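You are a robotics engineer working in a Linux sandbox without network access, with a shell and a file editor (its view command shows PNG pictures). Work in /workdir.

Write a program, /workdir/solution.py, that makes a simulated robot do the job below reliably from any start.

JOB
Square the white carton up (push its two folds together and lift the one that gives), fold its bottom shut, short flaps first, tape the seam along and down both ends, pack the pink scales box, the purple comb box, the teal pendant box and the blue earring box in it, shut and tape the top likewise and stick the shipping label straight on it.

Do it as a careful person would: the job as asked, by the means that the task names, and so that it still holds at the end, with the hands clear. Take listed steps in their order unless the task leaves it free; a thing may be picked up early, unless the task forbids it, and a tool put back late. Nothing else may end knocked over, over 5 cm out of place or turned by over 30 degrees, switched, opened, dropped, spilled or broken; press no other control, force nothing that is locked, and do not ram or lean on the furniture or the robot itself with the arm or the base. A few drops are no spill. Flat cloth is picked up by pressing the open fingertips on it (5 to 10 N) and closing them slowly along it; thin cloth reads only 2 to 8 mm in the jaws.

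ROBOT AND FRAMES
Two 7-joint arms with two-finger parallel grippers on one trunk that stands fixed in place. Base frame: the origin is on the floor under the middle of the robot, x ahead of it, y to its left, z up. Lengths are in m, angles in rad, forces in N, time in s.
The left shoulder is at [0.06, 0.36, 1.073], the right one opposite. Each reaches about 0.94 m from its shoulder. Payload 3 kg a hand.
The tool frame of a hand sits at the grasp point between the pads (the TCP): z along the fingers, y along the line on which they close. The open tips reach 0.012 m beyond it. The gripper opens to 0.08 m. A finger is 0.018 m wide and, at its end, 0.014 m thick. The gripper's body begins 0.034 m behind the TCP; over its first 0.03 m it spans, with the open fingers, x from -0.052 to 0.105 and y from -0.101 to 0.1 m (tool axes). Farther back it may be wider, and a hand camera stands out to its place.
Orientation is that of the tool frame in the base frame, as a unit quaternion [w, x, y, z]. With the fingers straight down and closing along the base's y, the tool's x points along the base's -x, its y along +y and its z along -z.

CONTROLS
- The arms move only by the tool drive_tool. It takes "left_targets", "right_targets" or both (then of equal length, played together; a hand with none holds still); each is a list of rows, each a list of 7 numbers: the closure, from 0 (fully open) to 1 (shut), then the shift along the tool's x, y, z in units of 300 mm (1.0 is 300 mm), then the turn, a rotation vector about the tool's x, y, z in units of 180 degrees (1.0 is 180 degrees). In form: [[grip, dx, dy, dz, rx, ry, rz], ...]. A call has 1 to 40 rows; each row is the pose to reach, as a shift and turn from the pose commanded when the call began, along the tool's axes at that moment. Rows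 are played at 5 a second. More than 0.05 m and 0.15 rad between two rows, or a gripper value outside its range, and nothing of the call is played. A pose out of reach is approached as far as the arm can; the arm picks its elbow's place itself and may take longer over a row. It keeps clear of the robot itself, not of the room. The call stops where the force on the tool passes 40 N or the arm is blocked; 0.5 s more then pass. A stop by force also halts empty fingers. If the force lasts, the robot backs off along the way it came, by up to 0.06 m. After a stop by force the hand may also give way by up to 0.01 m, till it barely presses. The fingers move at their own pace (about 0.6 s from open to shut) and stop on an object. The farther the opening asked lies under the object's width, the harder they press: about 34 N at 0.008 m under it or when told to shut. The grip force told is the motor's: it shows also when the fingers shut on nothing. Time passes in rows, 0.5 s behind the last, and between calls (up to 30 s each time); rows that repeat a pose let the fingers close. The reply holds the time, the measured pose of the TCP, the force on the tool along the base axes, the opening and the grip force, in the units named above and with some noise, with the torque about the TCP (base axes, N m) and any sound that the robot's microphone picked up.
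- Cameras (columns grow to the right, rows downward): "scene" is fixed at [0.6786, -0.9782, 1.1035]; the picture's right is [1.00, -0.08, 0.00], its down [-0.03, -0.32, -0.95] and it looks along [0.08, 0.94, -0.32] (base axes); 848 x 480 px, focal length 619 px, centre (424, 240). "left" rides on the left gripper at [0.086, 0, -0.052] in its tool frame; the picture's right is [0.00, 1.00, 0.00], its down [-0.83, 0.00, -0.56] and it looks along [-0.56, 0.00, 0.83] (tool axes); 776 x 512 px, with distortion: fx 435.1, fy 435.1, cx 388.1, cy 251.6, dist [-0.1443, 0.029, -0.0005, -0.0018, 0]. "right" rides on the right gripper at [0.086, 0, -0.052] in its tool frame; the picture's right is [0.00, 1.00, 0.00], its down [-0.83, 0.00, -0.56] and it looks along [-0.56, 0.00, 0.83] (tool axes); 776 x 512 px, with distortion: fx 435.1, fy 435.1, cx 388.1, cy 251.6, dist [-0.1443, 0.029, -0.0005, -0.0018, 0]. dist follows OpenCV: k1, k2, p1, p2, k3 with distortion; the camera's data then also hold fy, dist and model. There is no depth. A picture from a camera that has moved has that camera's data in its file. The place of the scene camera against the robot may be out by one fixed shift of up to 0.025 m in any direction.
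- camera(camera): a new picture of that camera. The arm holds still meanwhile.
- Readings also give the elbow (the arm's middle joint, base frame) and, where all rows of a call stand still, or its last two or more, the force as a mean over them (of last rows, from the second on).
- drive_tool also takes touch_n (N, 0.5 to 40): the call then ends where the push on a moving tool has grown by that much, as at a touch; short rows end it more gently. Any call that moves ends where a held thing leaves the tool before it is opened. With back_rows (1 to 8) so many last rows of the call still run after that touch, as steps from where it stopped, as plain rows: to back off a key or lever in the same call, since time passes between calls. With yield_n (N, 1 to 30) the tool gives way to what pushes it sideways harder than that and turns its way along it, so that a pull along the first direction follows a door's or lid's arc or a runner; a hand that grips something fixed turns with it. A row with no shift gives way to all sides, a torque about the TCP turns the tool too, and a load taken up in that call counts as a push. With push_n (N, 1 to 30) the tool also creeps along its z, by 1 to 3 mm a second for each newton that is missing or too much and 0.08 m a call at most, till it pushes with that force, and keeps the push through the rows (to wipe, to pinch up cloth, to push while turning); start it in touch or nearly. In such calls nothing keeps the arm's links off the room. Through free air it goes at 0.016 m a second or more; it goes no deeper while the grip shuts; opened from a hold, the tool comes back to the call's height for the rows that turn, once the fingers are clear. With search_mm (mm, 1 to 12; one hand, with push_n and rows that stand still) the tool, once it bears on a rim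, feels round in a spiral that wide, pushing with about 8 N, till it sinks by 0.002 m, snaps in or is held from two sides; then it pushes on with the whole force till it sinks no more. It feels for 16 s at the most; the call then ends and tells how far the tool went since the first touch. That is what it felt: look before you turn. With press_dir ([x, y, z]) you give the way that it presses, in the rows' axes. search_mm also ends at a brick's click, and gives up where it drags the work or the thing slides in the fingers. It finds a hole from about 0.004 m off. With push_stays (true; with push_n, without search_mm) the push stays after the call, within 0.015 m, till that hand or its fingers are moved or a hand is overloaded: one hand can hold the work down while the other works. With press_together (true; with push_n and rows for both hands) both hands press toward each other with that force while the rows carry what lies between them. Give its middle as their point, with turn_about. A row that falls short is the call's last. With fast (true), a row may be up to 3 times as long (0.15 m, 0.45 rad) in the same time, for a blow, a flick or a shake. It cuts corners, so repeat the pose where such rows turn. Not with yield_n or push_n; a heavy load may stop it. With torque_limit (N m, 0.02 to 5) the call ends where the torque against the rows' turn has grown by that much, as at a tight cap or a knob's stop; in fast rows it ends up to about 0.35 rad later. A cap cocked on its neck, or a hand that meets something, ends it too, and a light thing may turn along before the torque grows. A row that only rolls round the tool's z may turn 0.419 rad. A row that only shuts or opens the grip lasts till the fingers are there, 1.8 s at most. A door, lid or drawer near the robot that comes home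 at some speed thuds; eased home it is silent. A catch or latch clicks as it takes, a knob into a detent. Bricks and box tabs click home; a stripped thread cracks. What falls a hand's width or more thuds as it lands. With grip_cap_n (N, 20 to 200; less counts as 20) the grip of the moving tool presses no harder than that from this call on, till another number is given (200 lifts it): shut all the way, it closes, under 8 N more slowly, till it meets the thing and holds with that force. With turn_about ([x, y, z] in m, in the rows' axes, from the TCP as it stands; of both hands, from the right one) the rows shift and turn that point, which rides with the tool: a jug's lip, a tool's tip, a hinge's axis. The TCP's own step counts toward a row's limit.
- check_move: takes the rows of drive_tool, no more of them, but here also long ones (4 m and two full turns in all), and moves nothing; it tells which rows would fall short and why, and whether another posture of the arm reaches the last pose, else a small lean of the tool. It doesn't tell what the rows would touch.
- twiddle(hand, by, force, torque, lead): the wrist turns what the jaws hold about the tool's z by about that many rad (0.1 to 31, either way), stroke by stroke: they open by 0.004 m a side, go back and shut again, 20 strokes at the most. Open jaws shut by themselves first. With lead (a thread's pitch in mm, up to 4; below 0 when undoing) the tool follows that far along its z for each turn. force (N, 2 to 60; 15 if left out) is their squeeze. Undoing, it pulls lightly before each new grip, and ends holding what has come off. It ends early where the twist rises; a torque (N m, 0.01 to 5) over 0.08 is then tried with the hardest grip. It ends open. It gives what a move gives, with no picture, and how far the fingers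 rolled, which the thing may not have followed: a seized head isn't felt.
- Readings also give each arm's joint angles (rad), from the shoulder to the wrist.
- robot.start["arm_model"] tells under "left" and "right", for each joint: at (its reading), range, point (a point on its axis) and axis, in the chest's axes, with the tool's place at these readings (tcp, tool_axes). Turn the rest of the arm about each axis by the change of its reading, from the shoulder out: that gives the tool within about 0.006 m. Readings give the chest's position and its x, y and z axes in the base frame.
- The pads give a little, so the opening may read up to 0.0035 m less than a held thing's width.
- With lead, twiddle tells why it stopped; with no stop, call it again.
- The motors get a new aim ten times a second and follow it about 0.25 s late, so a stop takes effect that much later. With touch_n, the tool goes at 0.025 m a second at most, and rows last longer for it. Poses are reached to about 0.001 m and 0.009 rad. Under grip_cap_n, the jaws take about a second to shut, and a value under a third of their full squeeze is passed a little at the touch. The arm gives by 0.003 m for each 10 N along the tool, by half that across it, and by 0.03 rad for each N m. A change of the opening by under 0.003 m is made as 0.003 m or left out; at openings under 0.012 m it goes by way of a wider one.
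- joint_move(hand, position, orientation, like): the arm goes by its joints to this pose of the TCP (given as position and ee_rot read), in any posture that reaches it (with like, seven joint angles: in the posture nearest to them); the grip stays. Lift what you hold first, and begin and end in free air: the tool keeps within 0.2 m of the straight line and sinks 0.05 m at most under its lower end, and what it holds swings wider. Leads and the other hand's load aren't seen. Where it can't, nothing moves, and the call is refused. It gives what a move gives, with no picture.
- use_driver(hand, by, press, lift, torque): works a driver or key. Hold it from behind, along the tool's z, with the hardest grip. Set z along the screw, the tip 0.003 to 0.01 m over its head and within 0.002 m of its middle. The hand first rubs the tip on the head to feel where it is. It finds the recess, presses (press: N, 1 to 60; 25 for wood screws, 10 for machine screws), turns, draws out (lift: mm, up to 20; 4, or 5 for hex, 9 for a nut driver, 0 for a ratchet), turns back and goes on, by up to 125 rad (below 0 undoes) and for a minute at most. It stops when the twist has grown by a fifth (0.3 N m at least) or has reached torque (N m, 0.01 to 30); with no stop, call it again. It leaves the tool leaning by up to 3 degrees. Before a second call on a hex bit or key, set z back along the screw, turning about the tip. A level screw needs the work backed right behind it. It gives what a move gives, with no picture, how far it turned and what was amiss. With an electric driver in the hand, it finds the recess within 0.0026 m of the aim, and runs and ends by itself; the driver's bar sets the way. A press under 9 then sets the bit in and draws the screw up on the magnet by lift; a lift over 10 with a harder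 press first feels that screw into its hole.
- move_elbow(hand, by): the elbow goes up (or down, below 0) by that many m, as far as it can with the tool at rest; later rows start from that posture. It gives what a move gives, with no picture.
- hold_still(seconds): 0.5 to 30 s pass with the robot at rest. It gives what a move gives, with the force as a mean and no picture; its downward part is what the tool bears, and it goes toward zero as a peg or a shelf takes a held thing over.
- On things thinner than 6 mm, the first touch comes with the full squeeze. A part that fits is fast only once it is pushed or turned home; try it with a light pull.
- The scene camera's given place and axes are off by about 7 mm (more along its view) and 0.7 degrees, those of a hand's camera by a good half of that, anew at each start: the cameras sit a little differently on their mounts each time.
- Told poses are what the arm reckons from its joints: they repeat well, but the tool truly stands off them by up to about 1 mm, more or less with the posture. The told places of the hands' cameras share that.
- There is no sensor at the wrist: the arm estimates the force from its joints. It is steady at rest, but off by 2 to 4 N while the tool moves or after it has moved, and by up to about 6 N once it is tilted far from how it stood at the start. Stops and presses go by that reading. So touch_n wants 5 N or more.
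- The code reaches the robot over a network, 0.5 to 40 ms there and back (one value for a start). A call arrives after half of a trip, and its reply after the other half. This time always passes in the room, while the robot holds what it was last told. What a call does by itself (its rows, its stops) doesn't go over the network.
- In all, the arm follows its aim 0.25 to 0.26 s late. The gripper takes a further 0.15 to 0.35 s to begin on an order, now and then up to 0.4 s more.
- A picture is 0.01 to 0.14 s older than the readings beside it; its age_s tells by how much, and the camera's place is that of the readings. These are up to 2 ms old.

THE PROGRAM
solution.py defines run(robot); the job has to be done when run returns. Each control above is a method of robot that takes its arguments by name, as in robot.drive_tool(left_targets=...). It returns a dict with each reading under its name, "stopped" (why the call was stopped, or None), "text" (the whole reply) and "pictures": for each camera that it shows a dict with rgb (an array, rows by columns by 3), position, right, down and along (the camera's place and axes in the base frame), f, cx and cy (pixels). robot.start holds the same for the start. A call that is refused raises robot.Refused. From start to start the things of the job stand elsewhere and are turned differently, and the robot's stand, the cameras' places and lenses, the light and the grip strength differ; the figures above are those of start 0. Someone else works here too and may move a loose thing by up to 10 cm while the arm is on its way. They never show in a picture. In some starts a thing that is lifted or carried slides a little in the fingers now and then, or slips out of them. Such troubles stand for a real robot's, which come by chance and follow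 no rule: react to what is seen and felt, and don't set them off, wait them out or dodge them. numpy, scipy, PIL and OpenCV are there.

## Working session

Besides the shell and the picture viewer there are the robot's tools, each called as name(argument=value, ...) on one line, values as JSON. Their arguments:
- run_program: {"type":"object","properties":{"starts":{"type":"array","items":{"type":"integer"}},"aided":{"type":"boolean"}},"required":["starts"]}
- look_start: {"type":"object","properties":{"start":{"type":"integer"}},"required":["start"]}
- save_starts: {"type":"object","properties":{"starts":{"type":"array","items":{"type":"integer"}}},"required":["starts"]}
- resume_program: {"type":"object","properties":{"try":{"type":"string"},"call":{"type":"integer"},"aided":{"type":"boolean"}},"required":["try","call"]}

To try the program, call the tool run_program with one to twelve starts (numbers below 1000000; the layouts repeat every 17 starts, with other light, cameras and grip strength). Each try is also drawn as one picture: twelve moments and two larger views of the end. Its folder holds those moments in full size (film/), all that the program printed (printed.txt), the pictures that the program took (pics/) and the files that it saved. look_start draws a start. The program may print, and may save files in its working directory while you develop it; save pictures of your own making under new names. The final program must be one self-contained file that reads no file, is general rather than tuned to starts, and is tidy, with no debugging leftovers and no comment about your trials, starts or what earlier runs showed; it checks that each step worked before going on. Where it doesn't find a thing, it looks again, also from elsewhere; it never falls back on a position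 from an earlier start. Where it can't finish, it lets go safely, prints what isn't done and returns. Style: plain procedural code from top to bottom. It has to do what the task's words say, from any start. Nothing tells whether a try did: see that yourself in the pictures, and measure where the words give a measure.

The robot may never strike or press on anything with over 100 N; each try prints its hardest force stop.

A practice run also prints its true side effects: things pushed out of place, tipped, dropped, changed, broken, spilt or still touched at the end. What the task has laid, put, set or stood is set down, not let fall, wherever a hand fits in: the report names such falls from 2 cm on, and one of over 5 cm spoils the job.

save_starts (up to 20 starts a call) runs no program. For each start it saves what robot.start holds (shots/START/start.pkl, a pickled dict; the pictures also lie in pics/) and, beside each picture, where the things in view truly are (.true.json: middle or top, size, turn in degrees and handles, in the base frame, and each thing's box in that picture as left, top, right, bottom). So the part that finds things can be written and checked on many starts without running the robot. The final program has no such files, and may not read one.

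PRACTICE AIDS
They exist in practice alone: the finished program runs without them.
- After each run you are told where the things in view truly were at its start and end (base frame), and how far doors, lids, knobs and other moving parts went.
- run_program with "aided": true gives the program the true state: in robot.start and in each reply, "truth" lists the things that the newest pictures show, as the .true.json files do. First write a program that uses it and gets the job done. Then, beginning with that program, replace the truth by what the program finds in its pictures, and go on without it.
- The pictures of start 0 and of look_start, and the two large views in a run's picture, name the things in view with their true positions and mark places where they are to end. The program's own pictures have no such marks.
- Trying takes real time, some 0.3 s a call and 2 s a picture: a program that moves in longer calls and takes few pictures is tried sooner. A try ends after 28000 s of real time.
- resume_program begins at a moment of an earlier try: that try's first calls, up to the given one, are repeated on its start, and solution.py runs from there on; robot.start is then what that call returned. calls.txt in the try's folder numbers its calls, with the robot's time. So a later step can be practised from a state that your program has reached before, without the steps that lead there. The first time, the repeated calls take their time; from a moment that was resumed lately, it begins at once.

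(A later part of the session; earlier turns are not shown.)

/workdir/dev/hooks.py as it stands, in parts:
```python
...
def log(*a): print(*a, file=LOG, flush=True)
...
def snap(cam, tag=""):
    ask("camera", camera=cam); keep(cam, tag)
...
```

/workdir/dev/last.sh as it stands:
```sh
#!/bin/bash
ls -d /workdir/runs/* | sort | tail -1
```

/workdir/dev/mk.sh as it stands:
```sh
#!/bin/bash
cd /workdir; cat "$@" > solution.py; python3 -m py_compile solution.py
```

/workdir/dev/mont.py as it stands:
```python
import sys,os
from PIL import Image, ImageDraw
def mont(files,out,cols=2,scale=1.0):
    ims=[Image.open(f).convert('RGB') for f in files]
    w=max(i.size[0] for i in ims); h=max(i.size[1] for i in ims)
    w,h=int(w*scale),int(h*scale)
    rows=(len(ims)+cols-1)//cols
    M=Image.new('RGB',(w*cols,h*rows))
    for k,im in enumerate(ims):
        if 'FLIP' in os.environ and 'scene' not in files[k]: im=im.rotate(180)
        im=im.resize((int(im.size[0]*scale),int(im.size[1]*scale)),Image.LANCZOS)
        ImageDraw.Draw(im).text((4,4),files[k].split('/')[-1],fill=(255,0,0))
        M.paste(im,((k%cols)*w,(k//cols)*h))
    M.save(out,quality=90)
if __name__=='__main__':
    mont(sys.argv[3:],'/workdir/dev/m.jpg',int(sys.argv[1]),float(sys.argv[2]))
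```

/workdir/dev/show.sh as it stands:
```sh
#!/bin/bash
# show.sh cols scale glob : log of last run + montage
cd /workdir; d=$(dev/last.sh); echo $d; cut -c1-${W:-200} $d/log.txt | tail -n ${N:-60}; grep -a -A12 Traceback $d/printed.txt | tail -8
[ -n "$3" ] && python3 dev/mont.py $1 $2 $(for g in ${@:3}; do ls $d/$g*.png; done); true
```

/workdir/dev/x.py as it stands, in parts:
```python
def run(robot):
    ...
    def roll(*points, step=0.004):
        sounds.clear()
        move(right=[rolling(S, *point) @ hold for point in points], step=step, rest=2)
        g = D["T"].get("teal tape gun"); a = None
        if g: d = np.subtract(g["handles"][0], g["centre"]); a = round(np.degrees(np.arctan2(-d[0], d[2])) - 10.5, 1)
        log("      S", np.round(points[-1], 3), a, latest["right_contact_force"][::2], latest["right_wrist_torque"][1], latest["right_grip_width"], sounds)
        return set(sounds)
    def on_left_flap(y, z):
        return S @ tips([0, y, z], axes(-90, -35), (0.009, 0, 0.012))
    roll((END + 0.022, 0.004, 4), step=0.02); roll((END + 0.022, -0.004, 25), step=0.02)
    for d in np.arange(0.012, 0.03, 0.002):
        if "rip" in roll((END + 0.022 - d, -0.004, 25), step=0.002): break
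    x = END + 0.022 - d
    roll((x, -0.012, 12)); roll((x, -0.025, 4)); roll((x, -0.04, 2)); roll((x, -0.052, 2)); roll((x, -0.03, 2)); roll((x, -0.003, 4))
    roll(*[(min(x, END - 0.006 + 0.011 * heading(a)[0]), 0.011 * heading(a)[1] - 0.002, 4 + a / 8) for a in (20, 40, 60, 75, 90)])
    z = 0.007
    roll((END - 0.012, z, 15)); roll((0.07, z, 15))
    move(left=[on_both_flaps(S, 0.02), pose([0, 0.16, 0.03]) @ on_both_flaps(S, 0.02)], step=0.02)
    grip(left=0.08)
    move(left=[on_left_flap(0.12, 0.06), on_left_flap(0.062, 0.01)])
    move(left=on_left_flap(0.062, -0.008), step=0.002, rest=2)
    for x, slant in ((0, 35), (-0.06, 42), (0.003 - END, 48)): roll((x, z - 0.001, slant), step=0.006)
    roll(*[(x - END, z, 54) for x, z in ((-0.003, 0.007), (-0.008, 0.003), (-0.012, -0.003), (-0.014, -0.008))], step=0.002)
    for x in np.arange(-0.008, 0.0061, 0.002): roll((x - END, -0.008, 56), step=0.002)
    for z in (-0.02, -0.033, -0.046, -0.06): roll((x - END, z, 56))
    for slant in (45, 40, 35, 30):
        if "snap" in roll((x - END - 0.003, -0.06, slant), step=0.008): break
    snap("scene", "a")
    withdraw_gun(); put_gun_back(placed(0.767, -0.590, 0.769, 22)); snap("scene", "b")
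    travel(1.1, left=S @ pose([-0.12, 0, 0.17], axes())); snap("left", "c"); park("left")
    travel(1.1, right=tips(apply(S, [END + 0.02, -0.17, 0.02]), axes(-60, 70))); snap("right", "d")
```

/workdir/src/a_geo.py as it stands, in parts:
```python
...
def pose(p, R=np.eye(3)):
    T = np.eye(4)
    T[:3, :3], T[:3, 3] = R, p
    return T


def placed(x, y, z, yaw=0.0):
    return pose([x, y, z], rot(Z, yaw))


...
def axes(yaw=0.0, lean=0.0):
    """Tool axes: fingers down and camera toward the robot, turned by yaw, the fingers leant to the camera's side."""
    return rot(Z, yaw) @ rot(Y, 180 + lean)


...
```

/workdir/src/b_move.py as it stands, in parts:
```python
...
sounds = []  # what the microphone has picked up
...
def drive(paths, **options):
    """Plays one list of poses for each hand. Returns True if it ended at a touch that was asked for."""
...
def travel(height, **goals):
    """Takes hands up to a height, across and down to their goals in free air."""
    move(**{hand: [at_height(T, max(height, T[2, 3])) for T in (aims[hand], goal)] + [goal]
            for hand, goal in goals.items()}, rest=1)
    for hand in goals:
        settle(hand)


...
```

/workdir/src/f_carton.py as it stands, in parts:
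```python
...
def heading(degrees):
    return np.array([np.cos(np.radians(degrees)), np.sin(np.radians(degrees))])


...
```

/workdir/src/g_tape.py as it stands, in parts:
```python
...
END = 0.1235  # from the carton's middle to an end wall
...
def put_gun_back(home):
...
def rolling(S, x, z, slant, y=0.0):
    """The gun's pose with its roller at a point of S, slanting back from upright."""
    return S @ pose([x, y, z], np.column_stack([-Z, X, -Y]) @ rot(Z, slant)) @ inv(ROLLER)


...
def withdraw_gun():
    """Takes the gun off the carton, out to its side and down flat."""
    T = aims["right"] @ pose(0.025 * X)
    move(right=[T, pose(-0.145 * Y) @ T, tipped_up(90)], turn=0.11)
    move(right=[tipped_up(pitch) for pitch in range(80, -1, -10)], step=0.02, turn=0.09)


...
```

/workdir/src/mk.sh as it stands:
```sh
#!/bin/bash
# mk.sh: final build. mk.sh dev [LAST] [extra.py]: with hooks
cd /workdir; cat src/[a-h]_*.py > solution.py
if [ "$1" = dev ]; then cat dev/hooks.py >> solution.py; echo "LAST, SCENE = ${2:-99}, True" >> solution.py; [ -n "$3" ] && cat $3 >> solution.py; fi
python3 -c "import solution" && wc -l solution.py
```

resume_program(try="059_start8", call=146, aided=true)

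```text
start 8: the program crashed; ended at 430 s after 52 calls; force stops 0; side effects: none; picture: runs/069_start8/film.png
truly, at the start (base frame, m): white carton middle [0.718, -0.184, 0.742], turned -95.0 degrees; pink scales box middle [0.653, 0.148, 0.756], turned -100.0 degrees; white carton inside top [0.673, -0.18, 0.828], turned -95.0 degrees; purple comb box middle [0.625, 0.032, 0.752], turned 15.0 degrees; teal pendant box middle [0.729, 0.29, 0.754], turned 44.0 degrees; blue earring box middle [0.768, 0.16, 0.755], turned -94.0 degrees; shipping label middle [0.75, 0.044, 0.815], turned -97.0 degrees; label feeder middle [0.775, 0.041, 0.777], turned -97.0 degrees; white carton left bottom flap middle [0.631, -0.141, 0.749], turned to 0.0 degrees (shut 90.0, open 0.0); white carton front bottom flap middle [0.624, -0.175, 0.742], turned to 0.0 degrees (shut 90.0, open 0.0); white carton back bottom flap middle [0.609, -0.345, 0.752], turned to 0.0 degrees (shut 90.0, open 0.0); white carton right bottom flap middle [0.61, -0.38, 0.745], turned to -0.0 degrees (shut 90.0, open 0.0); white carton left wall middle [0.721, -0.149, 0.749], turned to 2.0 degrees (shut 90.0, open 0.0); white carton back wall middle [0.703, -0.353, 0.752], turned to 178.0 degrees (shut 90.0, open 0.0); white carton right wall middle [0.7, -0.388, 0.745], turned to 2.0 degrees (shut 90.0, open 0.0)
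truly, at the end (base frame, m): white carton middle [0.644, -0.053, 0.876], turned -178.0 degrees; pink scales box middle [0.653, 0.148, 0.756], turned -100.0 degrees; white carton inside top [0.646, -0.14, 0.921], turned -178.0 degrees; purple comb box middle [0.625, 0.032, 0.752], turned 15.0 degrees; teal pendant box middle [0.729, 0.29, 0.754], turned 44.0 degrees; blue earring box middle [0.768, 0.16, 0.755], turned -94.0 degrees; shipping label middle [0.75, 0.044, 0.815], turned -97.0 degrees; teal tape gun middle [0.778, -0.588, 0.769], turned 22.0 degrees; white carton front bottom flap middle [0.645, -0.096, 0.927], turned to 90.3 degrees (shut 90.0, open 0.0); white carton back wall middle [0.651, -0.227, 0.876], turned to 89.6 degrees (shut 90.0, open 0.0); white carton back bottom flap middle [0.649, -0.183, 0.927], turned to 90.2 degrees (shut 90.0, open 0.0); white carton right bottom flap middle [0.568, -0.142, 0.923], turned to 90.0 degrees (shut 90.0, open 0.0); label feeder middle [0.775, 0.041, 0.777], turned -97.0 degrees; white carton left bottom flap middle [0.726, -0.138, 0.923], turned to 90.0 degrees (shut 90.0, open 0.0); white carton right wall middle [0.525, -0.144, 0.876], turned to 90.4 degrees (shut 90.0, open 0.0); white carton left wall middle [0.769, -0.136, 0.876], turned to 90.4 degrees (shut 90.0, open 0.0)
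truly, parts that move: white carton left bottom flap turns from 90 (shut) to 0 (open) degrees: 0 at the start, 0 to 90 on the way, 90 at the end; white carton front bottom flap turns from 90 (shut) to 0 (open) degrees: 0 at the start, 0 to 90.3 on the way, 90.3 at the end; white carton back bottom flap turns from 90 (shut) to 0 (open) degrees: 0 at the start, 0 to 90.3 on the way, 90.2 at the end; white carton right bottom flap turns from 90 (shut) to 0 (open) degrees: -0 at the start, -0 to 90 on the way, 90 at the end; white carton left wall turns from 90 (shut) to 0 (open) degrees: 2 at the start, 2 to 90.5 on the way, 90.4 at the end; white carton back wall turns from 90 (shut) to 0 (open) degrees: 178 at the start, 89.5 to 178 on the way, 89.6 at the end; white carton right wall turns from 90 (shut) to 0 (open) degrees: 2 at the start, 2 to 90.5 on the way, 90.4 at the end; white carton right top flap turns from 90 (shut) to 0 (open) degrees: 0 at the start, 0 to 0 on the way, 0 at the end
Traceback (most recent call last):
  File "solution.py", line 1338, in run
    travel(1.1, right=tips(apply(S, [END + 0.02, -0.17, 0.02]), axes(-60, 70))); snap("right", "d")
    ~~~~~~^^^^^^^^^^^^^^^^^^^^^^^^^^^^^^^^^^^^^^^^^^^^^^^^^^^^^^^^^^^^^^^^^^^^^
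  File "solution.py", line 192, in travel
    move(**{hand: [at_height(T, max(height, T[2, 3])) for T in (aims[hand], goal)] + [goal]
    ~~~~^^^^^^^^^^^^^^^^^^^^^^^^^^^^^^^^^^^^^^^^^^^^^^^^^^^^^^^^^^^^^^^^^^^^^^^^^^^^^^^^^^^
  File "solution.py", line 159, in move
    return drive({hand: path + path[-1:] * rest for hand, path in paths.items()}, **options)
  File "solution.py", line 145, in drive
    raise Trouble(f"the arm stopped: {stop or 'a pose is out of reach'}")
<run_path>.Trouble: the arm stopped: a pose is out of reach
```

```bash
cd /workdir && N=270 W=200 dev/show.sh 2 0.9 v00 | grep "  S \|rror\|stop\|TOUCH"
```

```text
      S [0.146 0.004 4.   ] 4.1 [0.3, -5.4] 0.21 0.0221 []
      S [ 1.46e-01 -4.00e-03  2.50e+01] 25.0 [1.2, -4.3] 0.51 0.0221 []
      S [ 1.33e-01 -4.00e-03  2.50e+01] 25.5 [2.1, -4.1] 0.39 0.0221 []
      S [ 1.31e-01 -4.00e-03  2.50e+01] 25.5 [2.5, -3.9] 0.18 0.0221 []
      S [ 1.3e-01 -4.0e-03  2.5e+01] 26.4 [4.5, -2.3] -0.16 0.0221 []
      S [ 1.28e-01 -4.00e-03  2.50e+01] 26.4 [5.0, -1.9] -0.32 0.0221 ['rip']
      S [ 0.128 -0.012 12.   ] 13.9 [2.4, -4.5] -0.07 0.0221 []
      S [ 0.128 -0.025  4.   ] 5.4 [1.6, -4.9] -0.1 0.0221 []
      S [ 0.128 -0.04   2.   ] 4.1 [2.4, -4.4] -0.16 0.0221 []
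      S [ 0.128 -0.052  2.   ] 3.5 [2.5, -4.1] -0.18 0.0221 []
      S [ 0.128 -0.03   2.   ] 4.1 [4.1, -5.4] -0.1 0.0221 []
      S [ 1.28e-01 -3.00e-03  4.00e+00] 5.3 [2.7, -3.0] -0.13 0.0221 []
      S [1.180e-01 9.000e-03 1.525e+01] 15.3 [2.9, 0.1] 0.1 0.0221 ['rip']
      S [1.12e-01 7.00e-03 1.50e+01] 15.0 [2.8, 3.9] 0.1 0.0221 []
      S [7.0e-02 7.0e-03 1.5e+01] 15.0 [1.6, 2.6] -0.05 0.0221 ['rip', 'rip']
      S [0.0e+00 6.0e-03 3.5e+01] 36.6 [0.6, 1.8] -0.08 0.0221 ['rip', 'rip', 'rip']
      S [-6.0e-02  6.0e-03  4.2e+01] 43.1 [0.9, 0.4] -0.13 0.0221 ['rip', 'rip']
      S [-1.2e-01  6.0e-03  4.8e+01] 49.5 [2.3, 0.9] -0.14 0.0221 ['rip', 'rip']
      S [-1.38e-01 -8.00e-03  5.40e+01] 54.0 [0.4, -3.6] 0.46 0.0221 []
      S [-1.32e-01 -8.00e-03  5.60e+01] 54.6 [-1.8, -3.7] 0.72 0.0221 []
      S [-1.3e-01 -8.0e-03  5.6e+01] 54.0 [-2.4, -4.1] 0.83 0.0221 []
      S [-1.28e-01 -8.00e-03  5.60e+01] 53.2 [-2.9, -4.6] 0.86 0.0224 []
      S [-1.26e-01 -8.00e-03  5.60e+01] 52.7 [-3.4, -3.8] 0.9 0.0228 []
      S [-1.24e-01 -8.00e-03  5.60e+01] 51.3 [-3.7, -3.7] 0.89 0.0231 []
      S [-1.22e-01 -8.00e-03  5.60e+01] 50.5 [-2.9, -3.3] 0.86 0.0234 []
      S [-1.2e-01 -8.0e-03  5.6e+01] 49.7 [-3.8, -3.1] 0.96 0.0238 []
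      S [-1.18e-01 -8.00e-03  5.60e+01] 49.2 [-3.1, -3.2] 1.03 0.0241 []
      S [-1.18e-01 -2.00e-02  5.60e+01] 48.6 [-1.6, -3.7] 0.73 0.0241 []
      S [-1.18e-01 -3.30e-02  5.60e+01] 49.2 [-0.1, -3.8] 0.55 0.0241 []
      S [-1.18e-01 -4.60e-02  5.60e+01] 49.2 [-0.5, -3.2] 0.7 0.0244 []
      S [-0.118 -0.06  56.   ] 49.2 [-1.1, -4.0] 0.93 0.0244 []
      S [-0.12 -0.06 45.  ] 37.9 [-4.8, -2.4] 0.61 0.0244 []
      S [-0.12 -0.06 40.  ] 31.9 [-10.6, 1.6] 0.98 0.0244 []
      S [-0.12 -0.06 35.  ] 25.0 [-11.6, 5.8] 1.07 0.0251 []
      S [-0.12 -0.06 30.  ] 17.7 [-11.7, 8.6] 0.99 0.0261 []
44 t414 put_gun_back:960 r[731, -625, 781] F[1, 0, -3] w22 e-47,121 TOUCH
```

View /workdir/dev/m.jpg

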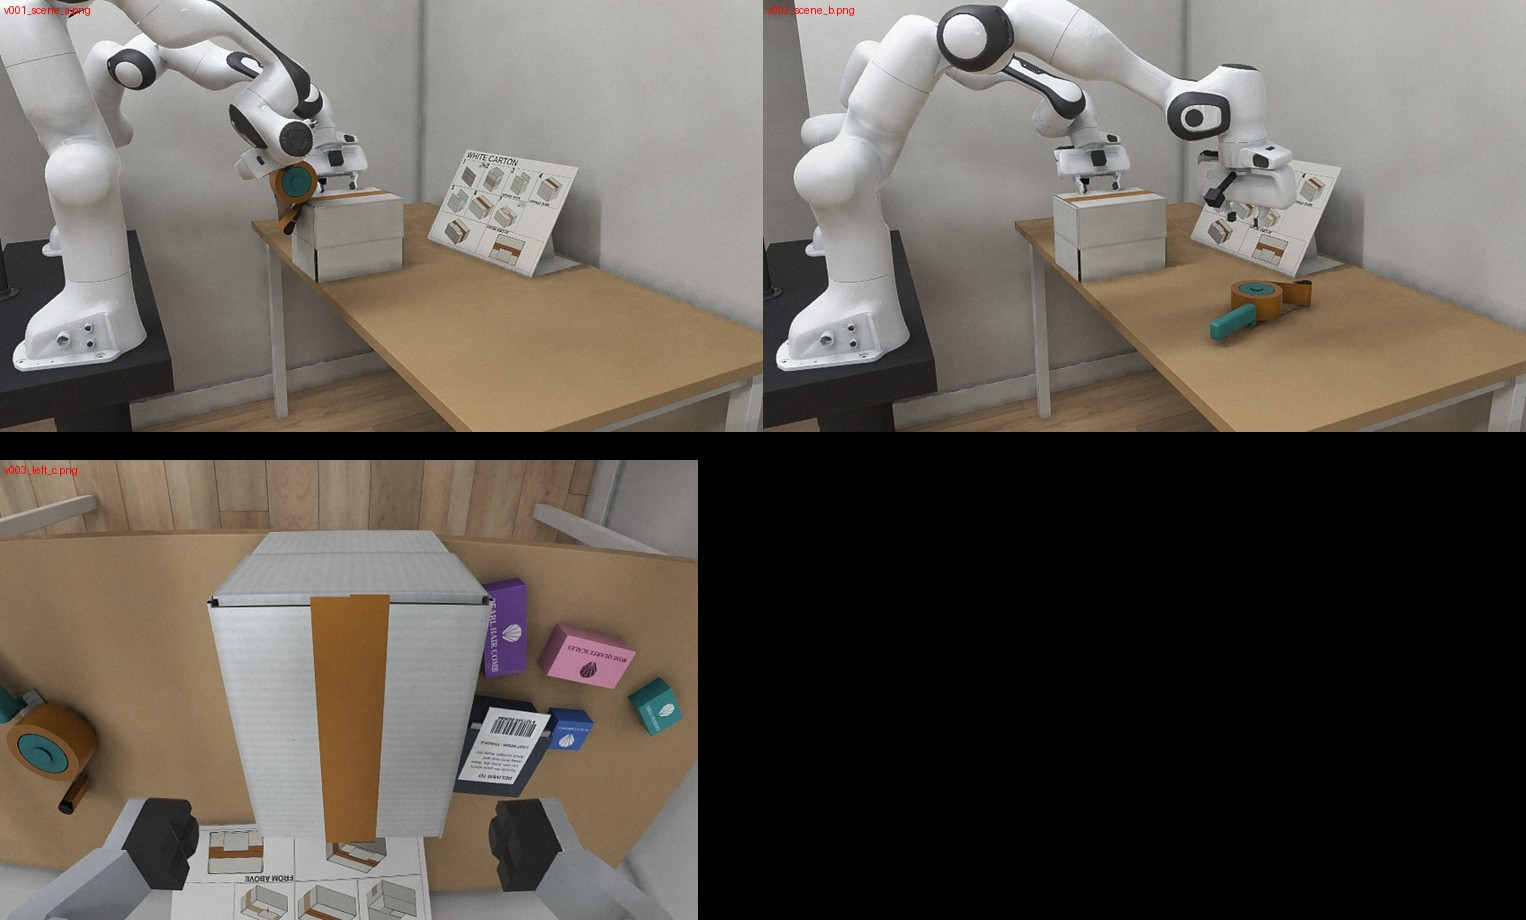

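```bash
cd /workdir; grep -n "heard" runs/069_start8/log.txt | tail -4 | cut -c1-200; grep -v "pic v\|^     =" runs/059_start0/log.txt | grep -A22 "^143 t" | cut -c1-150; grep -v "pic v\|^     =" runs/059_start6/log.txt | grep -A22 -m1 "lay_tape:1032" | cut -c1-150
```

```text
52:20 t360 roll:1310 r[561, -149, 1116] F[1, 2, 2] w22 e-35,139 heard: rip, rip, rip
55:21 t364 roll:1310 r[480, -152, 1104] F[1, 1, 0] w22 e-34,140 heard: rip, rip
58:22 t368 roll:1310 r[402, -154, 1092] F[2, 1, 1] w22 e-34,139 heard: rip, rip
113:41 t399 withdraw_gun:1001 r[724, -436, 965] F[0, 2, -4] w22 e-48,120 heard: snap
143 t307 tape_seam/lay_tape:1032 l[644, -83, 943] F[-7, 0, 13] w79 e19,128
144 t312 lay_tape/roll:1005 r[566, -145, 1114] F[-4, -2, 0] w22 e-36,139 heard: rip, rip, rip
145 t314 bear/roll:1005 r[566, -145, 1114] F[-3, -1, -1] w22 e-36,139
146 t317 lay_tape/roll:1005 r[485, -147, 1103] F[-4, 0, -2] w22 e-35,140 heard: rip, rip
147 t318 bear/roll:1005 r[485, -147, 1103] F[-4, 0, -2] w22 e-35,140
148 t320 bear/roll:1005 r[485, -146, 1102] F[-3, 0, -1] w22 e-35,140
149 t323 lay_tape/roll:1005 r[408, -149, 1090] F[-3, -2, -1] w22 e-34,140 heard: rip, rip
150 t329 lay_tape/roll:1005 r[375, -149, 1062] F[-2, -2, -7] w22 e-33,139
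151 t330 bear/roll:1005 r[378, -148, 1058] F[-7, 0, -8] w22 e-34,140 heard: rip
152 t334 lay_tape/roll:1005 r[378, -149, 1005] F[-6, 0, -8] w22 e-34,140 heard: rip, rip
153 t336 lay_tape/roll:1005 r[404, -148, 1029] F[-4, -3, -7] w22 e-34,140
154 t337 lay_tape/roll:1005 r[418, -148, 1038] F[-7, -1, -6] w22 e-35,140 heard: snap
155 t341 tape_seam/withdraw_gun:993 r[724, -435, 963] F[-4, 1, -9] w22 e-48,120
156 t347 tape_seam/withdraw_gun:994 r[715, -436, 790] F[0, -2, -5] w22 e-30,124
157 t353 tape_seam/put_gun_back:951 r[810, -572, 794] F[-2, -1, -6] w22 e-44,116
158 t357 tape_seam/put_gun_back:952 r[810, -572, 768] F[-2, 0, -5] w22 e-44,114 TOUCH
159 t358 put_gun_back/grip:168 r[810, -573, 768] F[-2, 1, -2] w50 e-44,114
160 t360 tape_seam/put_gun_back:955 r[812, -572, 969] F[-2, 0, -2] w50 e-43,123
161 t365 park/travel:187 l[581, 221, 1086] F[-1, 0, 1] w80 e35,139
162 t366 travel/settle:176 l[580, 220, 1080] F[-1, -2, 2] w80 e35,139
163 t372 locate_carton/travel:187 l[645, 136, 930] F[-5, -1, 0] w80 e27,127 r[648, -424, 932] F[-2, 0, -4] w50 e-50,125
164 t373 travel/settle:176 r[644, -424, 930] F[-4, -1, -3] w50 e-50,125
   carton seen [ 0.6466 -0.1423] 1.9
229 t491 tape_seam/lay_tape:1032 l[645, -78, 944] F[-1, 0, 16] w79 e16,127
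230 t496 lay_tape/roll:1005 r[565, -141, 1114] F[0, 3, 1] w22 e-36,139 heard: rip, rip, rip
231 t497 bear/roll:1005 r[565, -141, 1114] F[0, 3, 1] w22 e-36,139
232 t498 bear/roll:1005 r[564, -141, 1113] F[0, 2, 5] w22 e-36,139
233 t502 lay_tape/roll:1005 r[484, -142, 1101] F[0, 2, 3] w22 e-36,140 heard: rip, rip
234 t503 bear/roll:1005 r[484, -142, 1101] F[0, 2, 3] w22 e-36,140
235 t507 lay_tape/roll:1005 r[407, -142, 1090] F[1, 2, 2] w22 e-36,139 heard: rip, rip
236 t512 lay_tape/roll:1005 r[374, -142, 1062] F[-1, 0, -3] w22 e-36,139
237 t514 bear/roll:1005 r[376, -143, 1058] F[-4, -1, -1] w22 e-36,140 heard: rip
238 t515 bear/roll:1005 r[378, -142, 1057] F[-5, 0, -2] w22 e-36,140
239 t519 lay_tape/roll:1005 r[379, -142, 1005] F[-5, 2, -1] w22 e-36,140 heard: rip
240 t521 lay_tape/roll:1005 r[404, -143, 1030] F[-2, 4, -3] w22 e-36,140
241 t522 lay_tape/roll:1005 r[418, -143, 1039] F[-5, 0, -3] w22 e-36,140 heard: snap
242 t526 tape_seam/withdraw_gun:993 r[723, -435, 965] F[-1, 2, -2] w22 e-46,121
243 t532 tape_seam/withdraw_gun:994 r[714, -437, 792] F[-2, -2, -3] w22 e-27,123
244 t538 tape_seam/put_gun_back:951 r[703, -584, 796] F[-1, 0, -2] w22 e-42,125
245 t541 tape_seam/put_gun_back:952 r[703, -584, 769] F[1, 0, 1] w22 e-42,123 TOUCH
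246 t542 put_gun_back/grip:168 r[703, -584, 770] F[-1, -1, 1] w50 e-42,123
247 t544 tape_seam/put_gun_back:955 r[706, -582, 969] F[-3, 1, 0] w50 e-41,132
248 t549 park/travel:187 l[579, 221, 1086] F[0, 0, 2] w80 e24,137
249 t550 travel/settle:176 l[580, 220, 1081] F[0, 0, 2] w80 e24,137
250 t556 locate_carton/travel:187 l[646, 140, 930] F[3, 1, 2] w80 e23,125 r[646, -420, 930] F[-2, 2, 1] w50 e-47,125
251 t557 travel/settle:176 r[645, -419, 930] F[-2, 1, 2] w50 e-47,125
```

```bash
cd /workdir && for r in 026 028 029; do d=$(ls -d runs/${r}_*); echo == $d; grep -a -n "rip\|snap" $d/log.txt $d/printed.txt 2>/dev/null | cut -c1-220 | head -14; done; sed -n 1,60p dev/s3.py | cut -c1-200; ls runs/029_*/ | head -40
```

```text
== runs/026_start9
runs/026_start9/log.txt:7:top t215 | l [0.6415, -0.0829, 0.9437] F [-0.5, 2.7, 0.4] w 0.0799 | r [0.5619, -0.147, 1.1169] F [1.1, -3.3, 1.0] w 0.0218 heard: rip, rip, rip
runs/026_start9/log.txt:9:top t221 | l [0.6416, -0.0829, 0.9437] F [-0.8, 3.0, 0.7] w 0.0799 | r [0.4197, -0.1493, 1.1004] F [0.3, -1.8, -0.6] w 0.0218 heard: rip, rip, rip
runs/026_start9/log.txt:19:cut 35 t235 | l [0.6417, -0.0829, 0.9437] F [-0.1, 3.0, 0.9] w 0.0799 | r [0.4299, -0.1493, 1.0493] F [-1.8, -2.0, -4.6] w 0.0220 heard: snap
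== runs/028_start9
runs/028_start9/log.txt:9:in -0.009 t237 | r [0.3845, -0.1498, 1.0741] F [-2.5, -2.3, -3.1] w 0.0220 heard: rip
runs/028_start9/log.txt:13:down t242 | l [0.6414, -0.0835, 0.9433] F [-1.9, 3.0, 14.9] w 0.0799 | r [0.3862, -0.1501, 1.0571] F [-2.3, -2.7, -3.5] w 0.0221 heard: rip
runs/028_start9/log.txt:15:down t246 | l [0.6414, -0.0834, 0.9433] F [-1.9, 3.1, 15.0] w 0.0799 | r [0.3863, -0.1496, 1.0222] F [-2.9, -2.2, -3.9] w 0.0221 heard: rip
runs/028_start9/log.txt:18:cut 40 t249 | l [0.6415, -0.0833, 0.9433] F [-1.6, 3.3, 14.7] w 0.0799 | r [0.4125, -0.1499, 1.0414] F [-3.7, -2.4, -3.8] w 0.0221 heard: snap
== runs/029_start9
H = pose([-0.050, -0.0165, 0], rot(Y, -7) @ DOWN)
ROLLER = pose([0.1425, -0.0515, 0], np.eye(3))
def gun(K, x, z, a, y=0.0):
    R = np.column_stack([-Z, X, np.cross(Z, -X)]) @ rot(Z, a)
    return K @ pose([x, y, z], R) @ np.linalg.inv(ROLLER) @ H
def roller(K):
    return (np.linalg.inv(K) @ measured("right") @ np.linalg.inv(H) @ ROLLER)[:3, 3].round(4)
def press(K, x, z, b):
    R = rot(Y, -b) @ DOWN
    return K @ pose(np.array([x, 0, z]) - R @ [0.009 * np.sign(b), 0, 0.012], R)
def take_gun(G):
    grip(right=0.05)
    move(right=shift([0, 0, 0.12]) @ G @ H)
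    move(right=G @ H, step=0.015, hold=3); st("at", ["right"])
    grip(right=0); st("grip", ["right"])
    move(right=shift([0, 0, 0.15]) @ G @ H, step=0.02, hold=3); st("up", ["right"])
    move(right=pose([0.66, -0.40, 0.98], rot(Z, -80)) @ H); st("turned", ["right"])
def side(K, x, y, z, b):
    R = rot(X, -b) @ rot(Z, -90) @ DOWN
    return K @ pose(np.array([x, y, z]) - R @ [0.009, 0, 0.012], R)
calls.txt
film
film.png
log.txt
pics
printed.txt
solution.py
trace.pkl
v001_scene_gun.json
v001_scene_gun.png
v002_scene_ready.json
v002_scene_ready.png
v003_scene_held.json
v003_scene_held.png
v004_scene_turned.json
v004_scene_turned.png
v005_scene_down.json
v005_scene_down.png
v006_scene_free.json
v006_scene_free.png
v007_scene_ready.json
v007_scene_ready.png
v008_scene_held.json
v008_scene_held.png
v009_scene_turned.json
v009_scene_turned.png
v010_scene_down.json
v010_scene_down.png
v011_scene_free.json
v011_scene_free.png
```

```bash
cd /workdir && python3 - <<'E'
s=open('dev/x.py').read()
a=s.index('    roll((END + 0.022, 0.004, 4)'); b=s.index('    z = 0.007')
s=s[:a]+'''    def tap(x, z, slant, toward, depth, back=0.025):
        roll((x - toward * back, z, slant), step=0.01)
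        sounds.clear()
        drive({"right": [rolling(S, x + toward * d, z, slant) @ hold for d in (depth, 0.004, 0.004)]}, fast=True)
        log("      S tap", z, depth, back, sounds); return "rip" in sounds
    roll((END + 0.022, -0.05, 2), step=0.02)
    for back, depth in ((0.02, 0.015), (0.03, 0.02), (0.04, 0.025), (0.05, 0.03)):
        if tap(END + 0.010, -0.05, 2, -1, depth, back): break
    for z in (-0.028, -0.006): tap(END + 0.010, z, 2, -1, depth, back)
    x = END + 0.005
    roll(*[(min(x, END - 0.006 + 0.011 * heading(a)[0]), 0.011 * heading(a)[1] - 0.002, 4 + a / 8) for a in (20, 40, 60, 75, 90)])
'''+s[b:]
a=s.index('    for x in np.arange(-0.008, 0.0061'); 
s=s[:a]+'''    for z in (-0.008, -0.034, -0.06):
        for _ in range(3):
            if tap(-END - 0.011, z, 56, 1, depth, 0.015): break
    roll((-END - 0.02, -0.06, 45)); roll((-END - 0.02, -0.06, 40))
    for x in (-0.012, -0.008, -0.004, 0):
        if "snap" in roll((x - END, -0.06, 40), step=0.004): break
    withdraw_gun(); put_gun_back(placed(0.767, -0.590, 0.769, 22)); snap("scene", "b")
    travel(1.1, left=S @ pose([-0.12, 0, 0.17], axes())); snap("left", "c")
    travel(1.1, left=S @ pose([0.03, 0.15, 0.07], axes(150 - 90, 60))); snap("left", "d")
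'''
s=s.replace('log("      S", np.round(points[-1], 3)','log("      S", np.round(points[-1], 3).tolist()')
open('dev/x.py','w').write(s)
E
src/mk.sh dev 99 dev/x.py
```

```text
1344 solution.py
```

resume_program(try="059_start8", call=146)

```text
start 8: the program ran to its end; ended at 420 s after 51 calls; force stops 0; side effects: none; picture: runs/070_start8/film.png
truly, at the start (base frame, m): white carton middle [0.718, -0.184, 0.742], turned -95.0 degrees; pink scales box middle [0.653, 0.148, 0.756], turned -100.0 degrees; white carton inside top [0.673, -0.18, 0.828], turned -95.0 degrees; purple comb box middle [0.625, 0.032, 0.752], turned 15.0 degrees; teal pendant box middle [0.729, 0.29, 0.754], turned 44.0 degrees; blue earring box middle [0.768, 0.16, 0.755], turned -94.0 degrees; shipping label middle [0.75, 0.044, 0.815], turned -97.0 degrees; label feeder middle [0.775, 0.041, 0.777], turned -97.0 degrees; white carton left bottom flap middle [0.631, -0.141, 0.749], turned to 0.0 degrees (shut 90.0, open 0.0); white carton front bottom flap middle [0.624, -0.175, 0.742], turned to 0.0 degrees (shut 90.0, open 0.0); white carton back bottom flap middle [0.609, -0.345, 0.752], turned to 0.0 degrees (shut 90.0, open 0.0); white carton right bottom flap middle [0.61, -0.38, 0.745], turned to -0.0 degrees (shut 90.0, open 0.0); white carton left wall middle [0.721, -0.149, 0.749], turned to 2.0 degrees (shut 90.0, open 0.0); white carton back wall middle [0.703, -0.353, 0.752], turned to 178.0 degrees (shut 90.0, open 0.0); white carton right wall middle [0.7, -0.388, 0.745], turned to 2.0 degrees (shut 90.0, open 0.0)
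truly, at the end (base frame, m): white carton middle [0.644, -0.054, 0.876], turned -179.0 degrees; pink scales box middle [0.653, 0.148, 0.756], turned -100.0 degrees; white carton inside top [0.646, -0.141, 0.921], turned -179.0 degrees; purple comb box middle [0.625, 0.032, 0.752], turned 15.0 degrees; shipping label middle [0.75, 0.044, 0.815], turned -97.0 degrees; white carton front bottom flap middle [0.645, -0.097, 0.927], turned to 90.3 degrees (shut 90.0, open 0.0); white carton left bottom flap middle [0.725, -0.139, 0.923], turned to 90.0 degrees (shut 90.0, open 0.0); white carton right bottom flap middle [0.568, -0.142, 0.923], turned to 90.0 degrees (shut 90.0, open 0.0); white carton back bottom flap middle [0.648, -0.184, 0.927], turned to 90.1 degrees (shut 90.0, open 0.0); white carton left wall middle [0.768, -0.138, 0.876], turned to 90.4 degrees (shut 90.0, open 0.0); teal tape gun middle [0.778, -0.587, 0.769], turned 22.0 degrees; white carton front top flap middle [0.644, -0.054, 0.783], turned to 0.9 degrees (shut 90.0, open 0.0); white carton right wall middle [0.525, -0.144, 0.876], turned to 90.4 degrees (shut 90.0, open 0.0); label feeder middle [0.775, 0.041, 0.777], turned -97.0 degrees; white carton back wall middle [0.65, -0.227, 0.876], turned to 89.6 degrees (shut 90.0, open 0.0); white carton left top flap middle [0.768, -0.138, 0.787], turned to 0.1 degrees (shut 90.0, open 0.0)
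truly, parts that move: white carton left bottom flap turns from 90 (shut) to 0 (open) degrees: 0 at the start, 0 to 90 on the way, 90 at the end; white carton front bottom flap turns from 90 (shut) to 0 (open) degrees: 0 at the start, 0 to 90.3 on the way, 90.3 at the end; white carton back bottom flap turns from 90 (shut) to 0 (open) degrees: 0 at the start, 0 to 90.3 on the way, 90.1 at the end; white carton right bottom flap turns from 90 (shut) to 0 (open) degrees: -0 at the start, -0 to 90 on the way, 90 at the end; white carton left wall turns from 90 (shut) to 0 (open) degrees: 2 at the start, 2 to 90.5 on the way, 90.4 at the end; white carton back wall turns from 90 (shut) to 0 (open) degrees: 178 at the start, 89.5 to 178 on the way, 89.6 at the end; white carton right wall turns from 90 (shut) to 0 (open) degrees: 2 at the start, 2 to 90.5 on the way, 90.4 at the end; white carton right top flap turns from 90 (shut) to 0 (open) degrees: 0 at the start, 0 to 0 on the way, 0 at the end
```

```bash
cd /workdir && N=270 W=200 dev/show.sh 2 0.8 v001 v002 | grep "  S \|rror\|stop\|TOUCH\|snap" | cut -c1-120
```

```text
      S [0.146, -0.05, 2.0] None [-0.3, -4.1] 0.29 0.0221 []
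      S [0.154, -0.05, 2.0] None [-0.9, -4.5] 0.25 0.0221 []
      S tap -0.05 0.015 0.02 ['rip']
      S [0.154, -0.028, 2.0] None [0.5, -5.3] 0.21 0.0221 []
      S tap -0.028 0.015 0.02 ['rip']
      S [0.154, -0.006, 2.0] None [-0.6, -4.6] 0.29 0.0221 []
      S tap -0.006 0.015 0.02 []
      S [0.118, 0.009, 15.25] None [1.6, -1.4] 0.03 0.0221 ['rip']
      S [0.112, 0.007, 15.0] None [2.5, 3.7] -0.14 0.0221 []
      S [0.07, 0.007, 15.0] None [2.2, 4.1] -0.02 0.0221 ['rip', 'rip']
      S [0.0, 0.006, 35.0] None [1.3, -0.6] 0.06 0.0224 ['rip', 'rip', 'rip']
      S [-0.06, 0.006, 42.0] None [1.5, 0.5] -0.03 0.0224 ['rip', 'rip']
      S [-0.12, 0.006, 48.0] None [1.3, 0.7] -0.21 0.0224 ['rip', 'rip']
      S [-0.138, -0.008, 54.0] None [0.4, -3.1] 0.47 0.0221 []
      S [-0.15, -0.008, 56.0] None [1.4, -4.2] 0.4 0.0221 []
      S tap -0.008 0.015 0.015 ['rip']
      S [-0.15, -0.034, 56.0] None [1.2, -3.7] 0.53 0.0231 []
      S tap -0.034 0.015 0.015 []
      S [-0.15, -0.034, 56.0] None [1.8, -5.1] 0.61 0.0234 []
      S tap -0.034 0.015 0.015 []
      S [-0.15, -0.034, 56.0] None [0.0, -3.8] 0.43 0.0238 []
      S tap -0.034 0.015 0.015 []
      S [-0.15, -0.06, 56.0] None [0.9, -3.8] 0.48 0.0238 []
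      S tap -0.06 0.015 0.015 []
      S [-0.15, -0.06, 56.0] None [2.0, -3.9] 0.43 0.0238 []
      S tap -0.06 0.015 0.015 []
      S [-0.15, -0.06, 56.0] None [1.1, -4.9] 0.49 0.0238 []
      S tap -0.06 0.015 0.015 []
      S [-0.144, -0.06, 45.0] None [0.8, -4.0] 0.46 0.0238 []
      S [-0.144, -0.06, 40.0] None [-0.1, -3.4] 0.46 0.0238 []
      S [-0.136, -0.06, 40.0] None [0.0, -3.9] 0.4 0.0238 []
      S [-0.132, -0.06, 40.0] None [-0.4, -5.1] 0.39 0.0238 []
      S [-0.128, -0.06, 40.0] None [-5.5, -1.7] 0.58 0.0238 []
      S [-0.124, -0.06, 40.0] None [-9.8, 0.7] 0.91 0.0238 []
39 t391 withdraw_gun:1001 r[725, -436, 965] F[0, 2, -4] w22 e-47,120 heard: snap
42 t406 put_gun_back:960 r[731, -624, 782] F[1, 0, -2] w22 e-46,121 TOUCH
```

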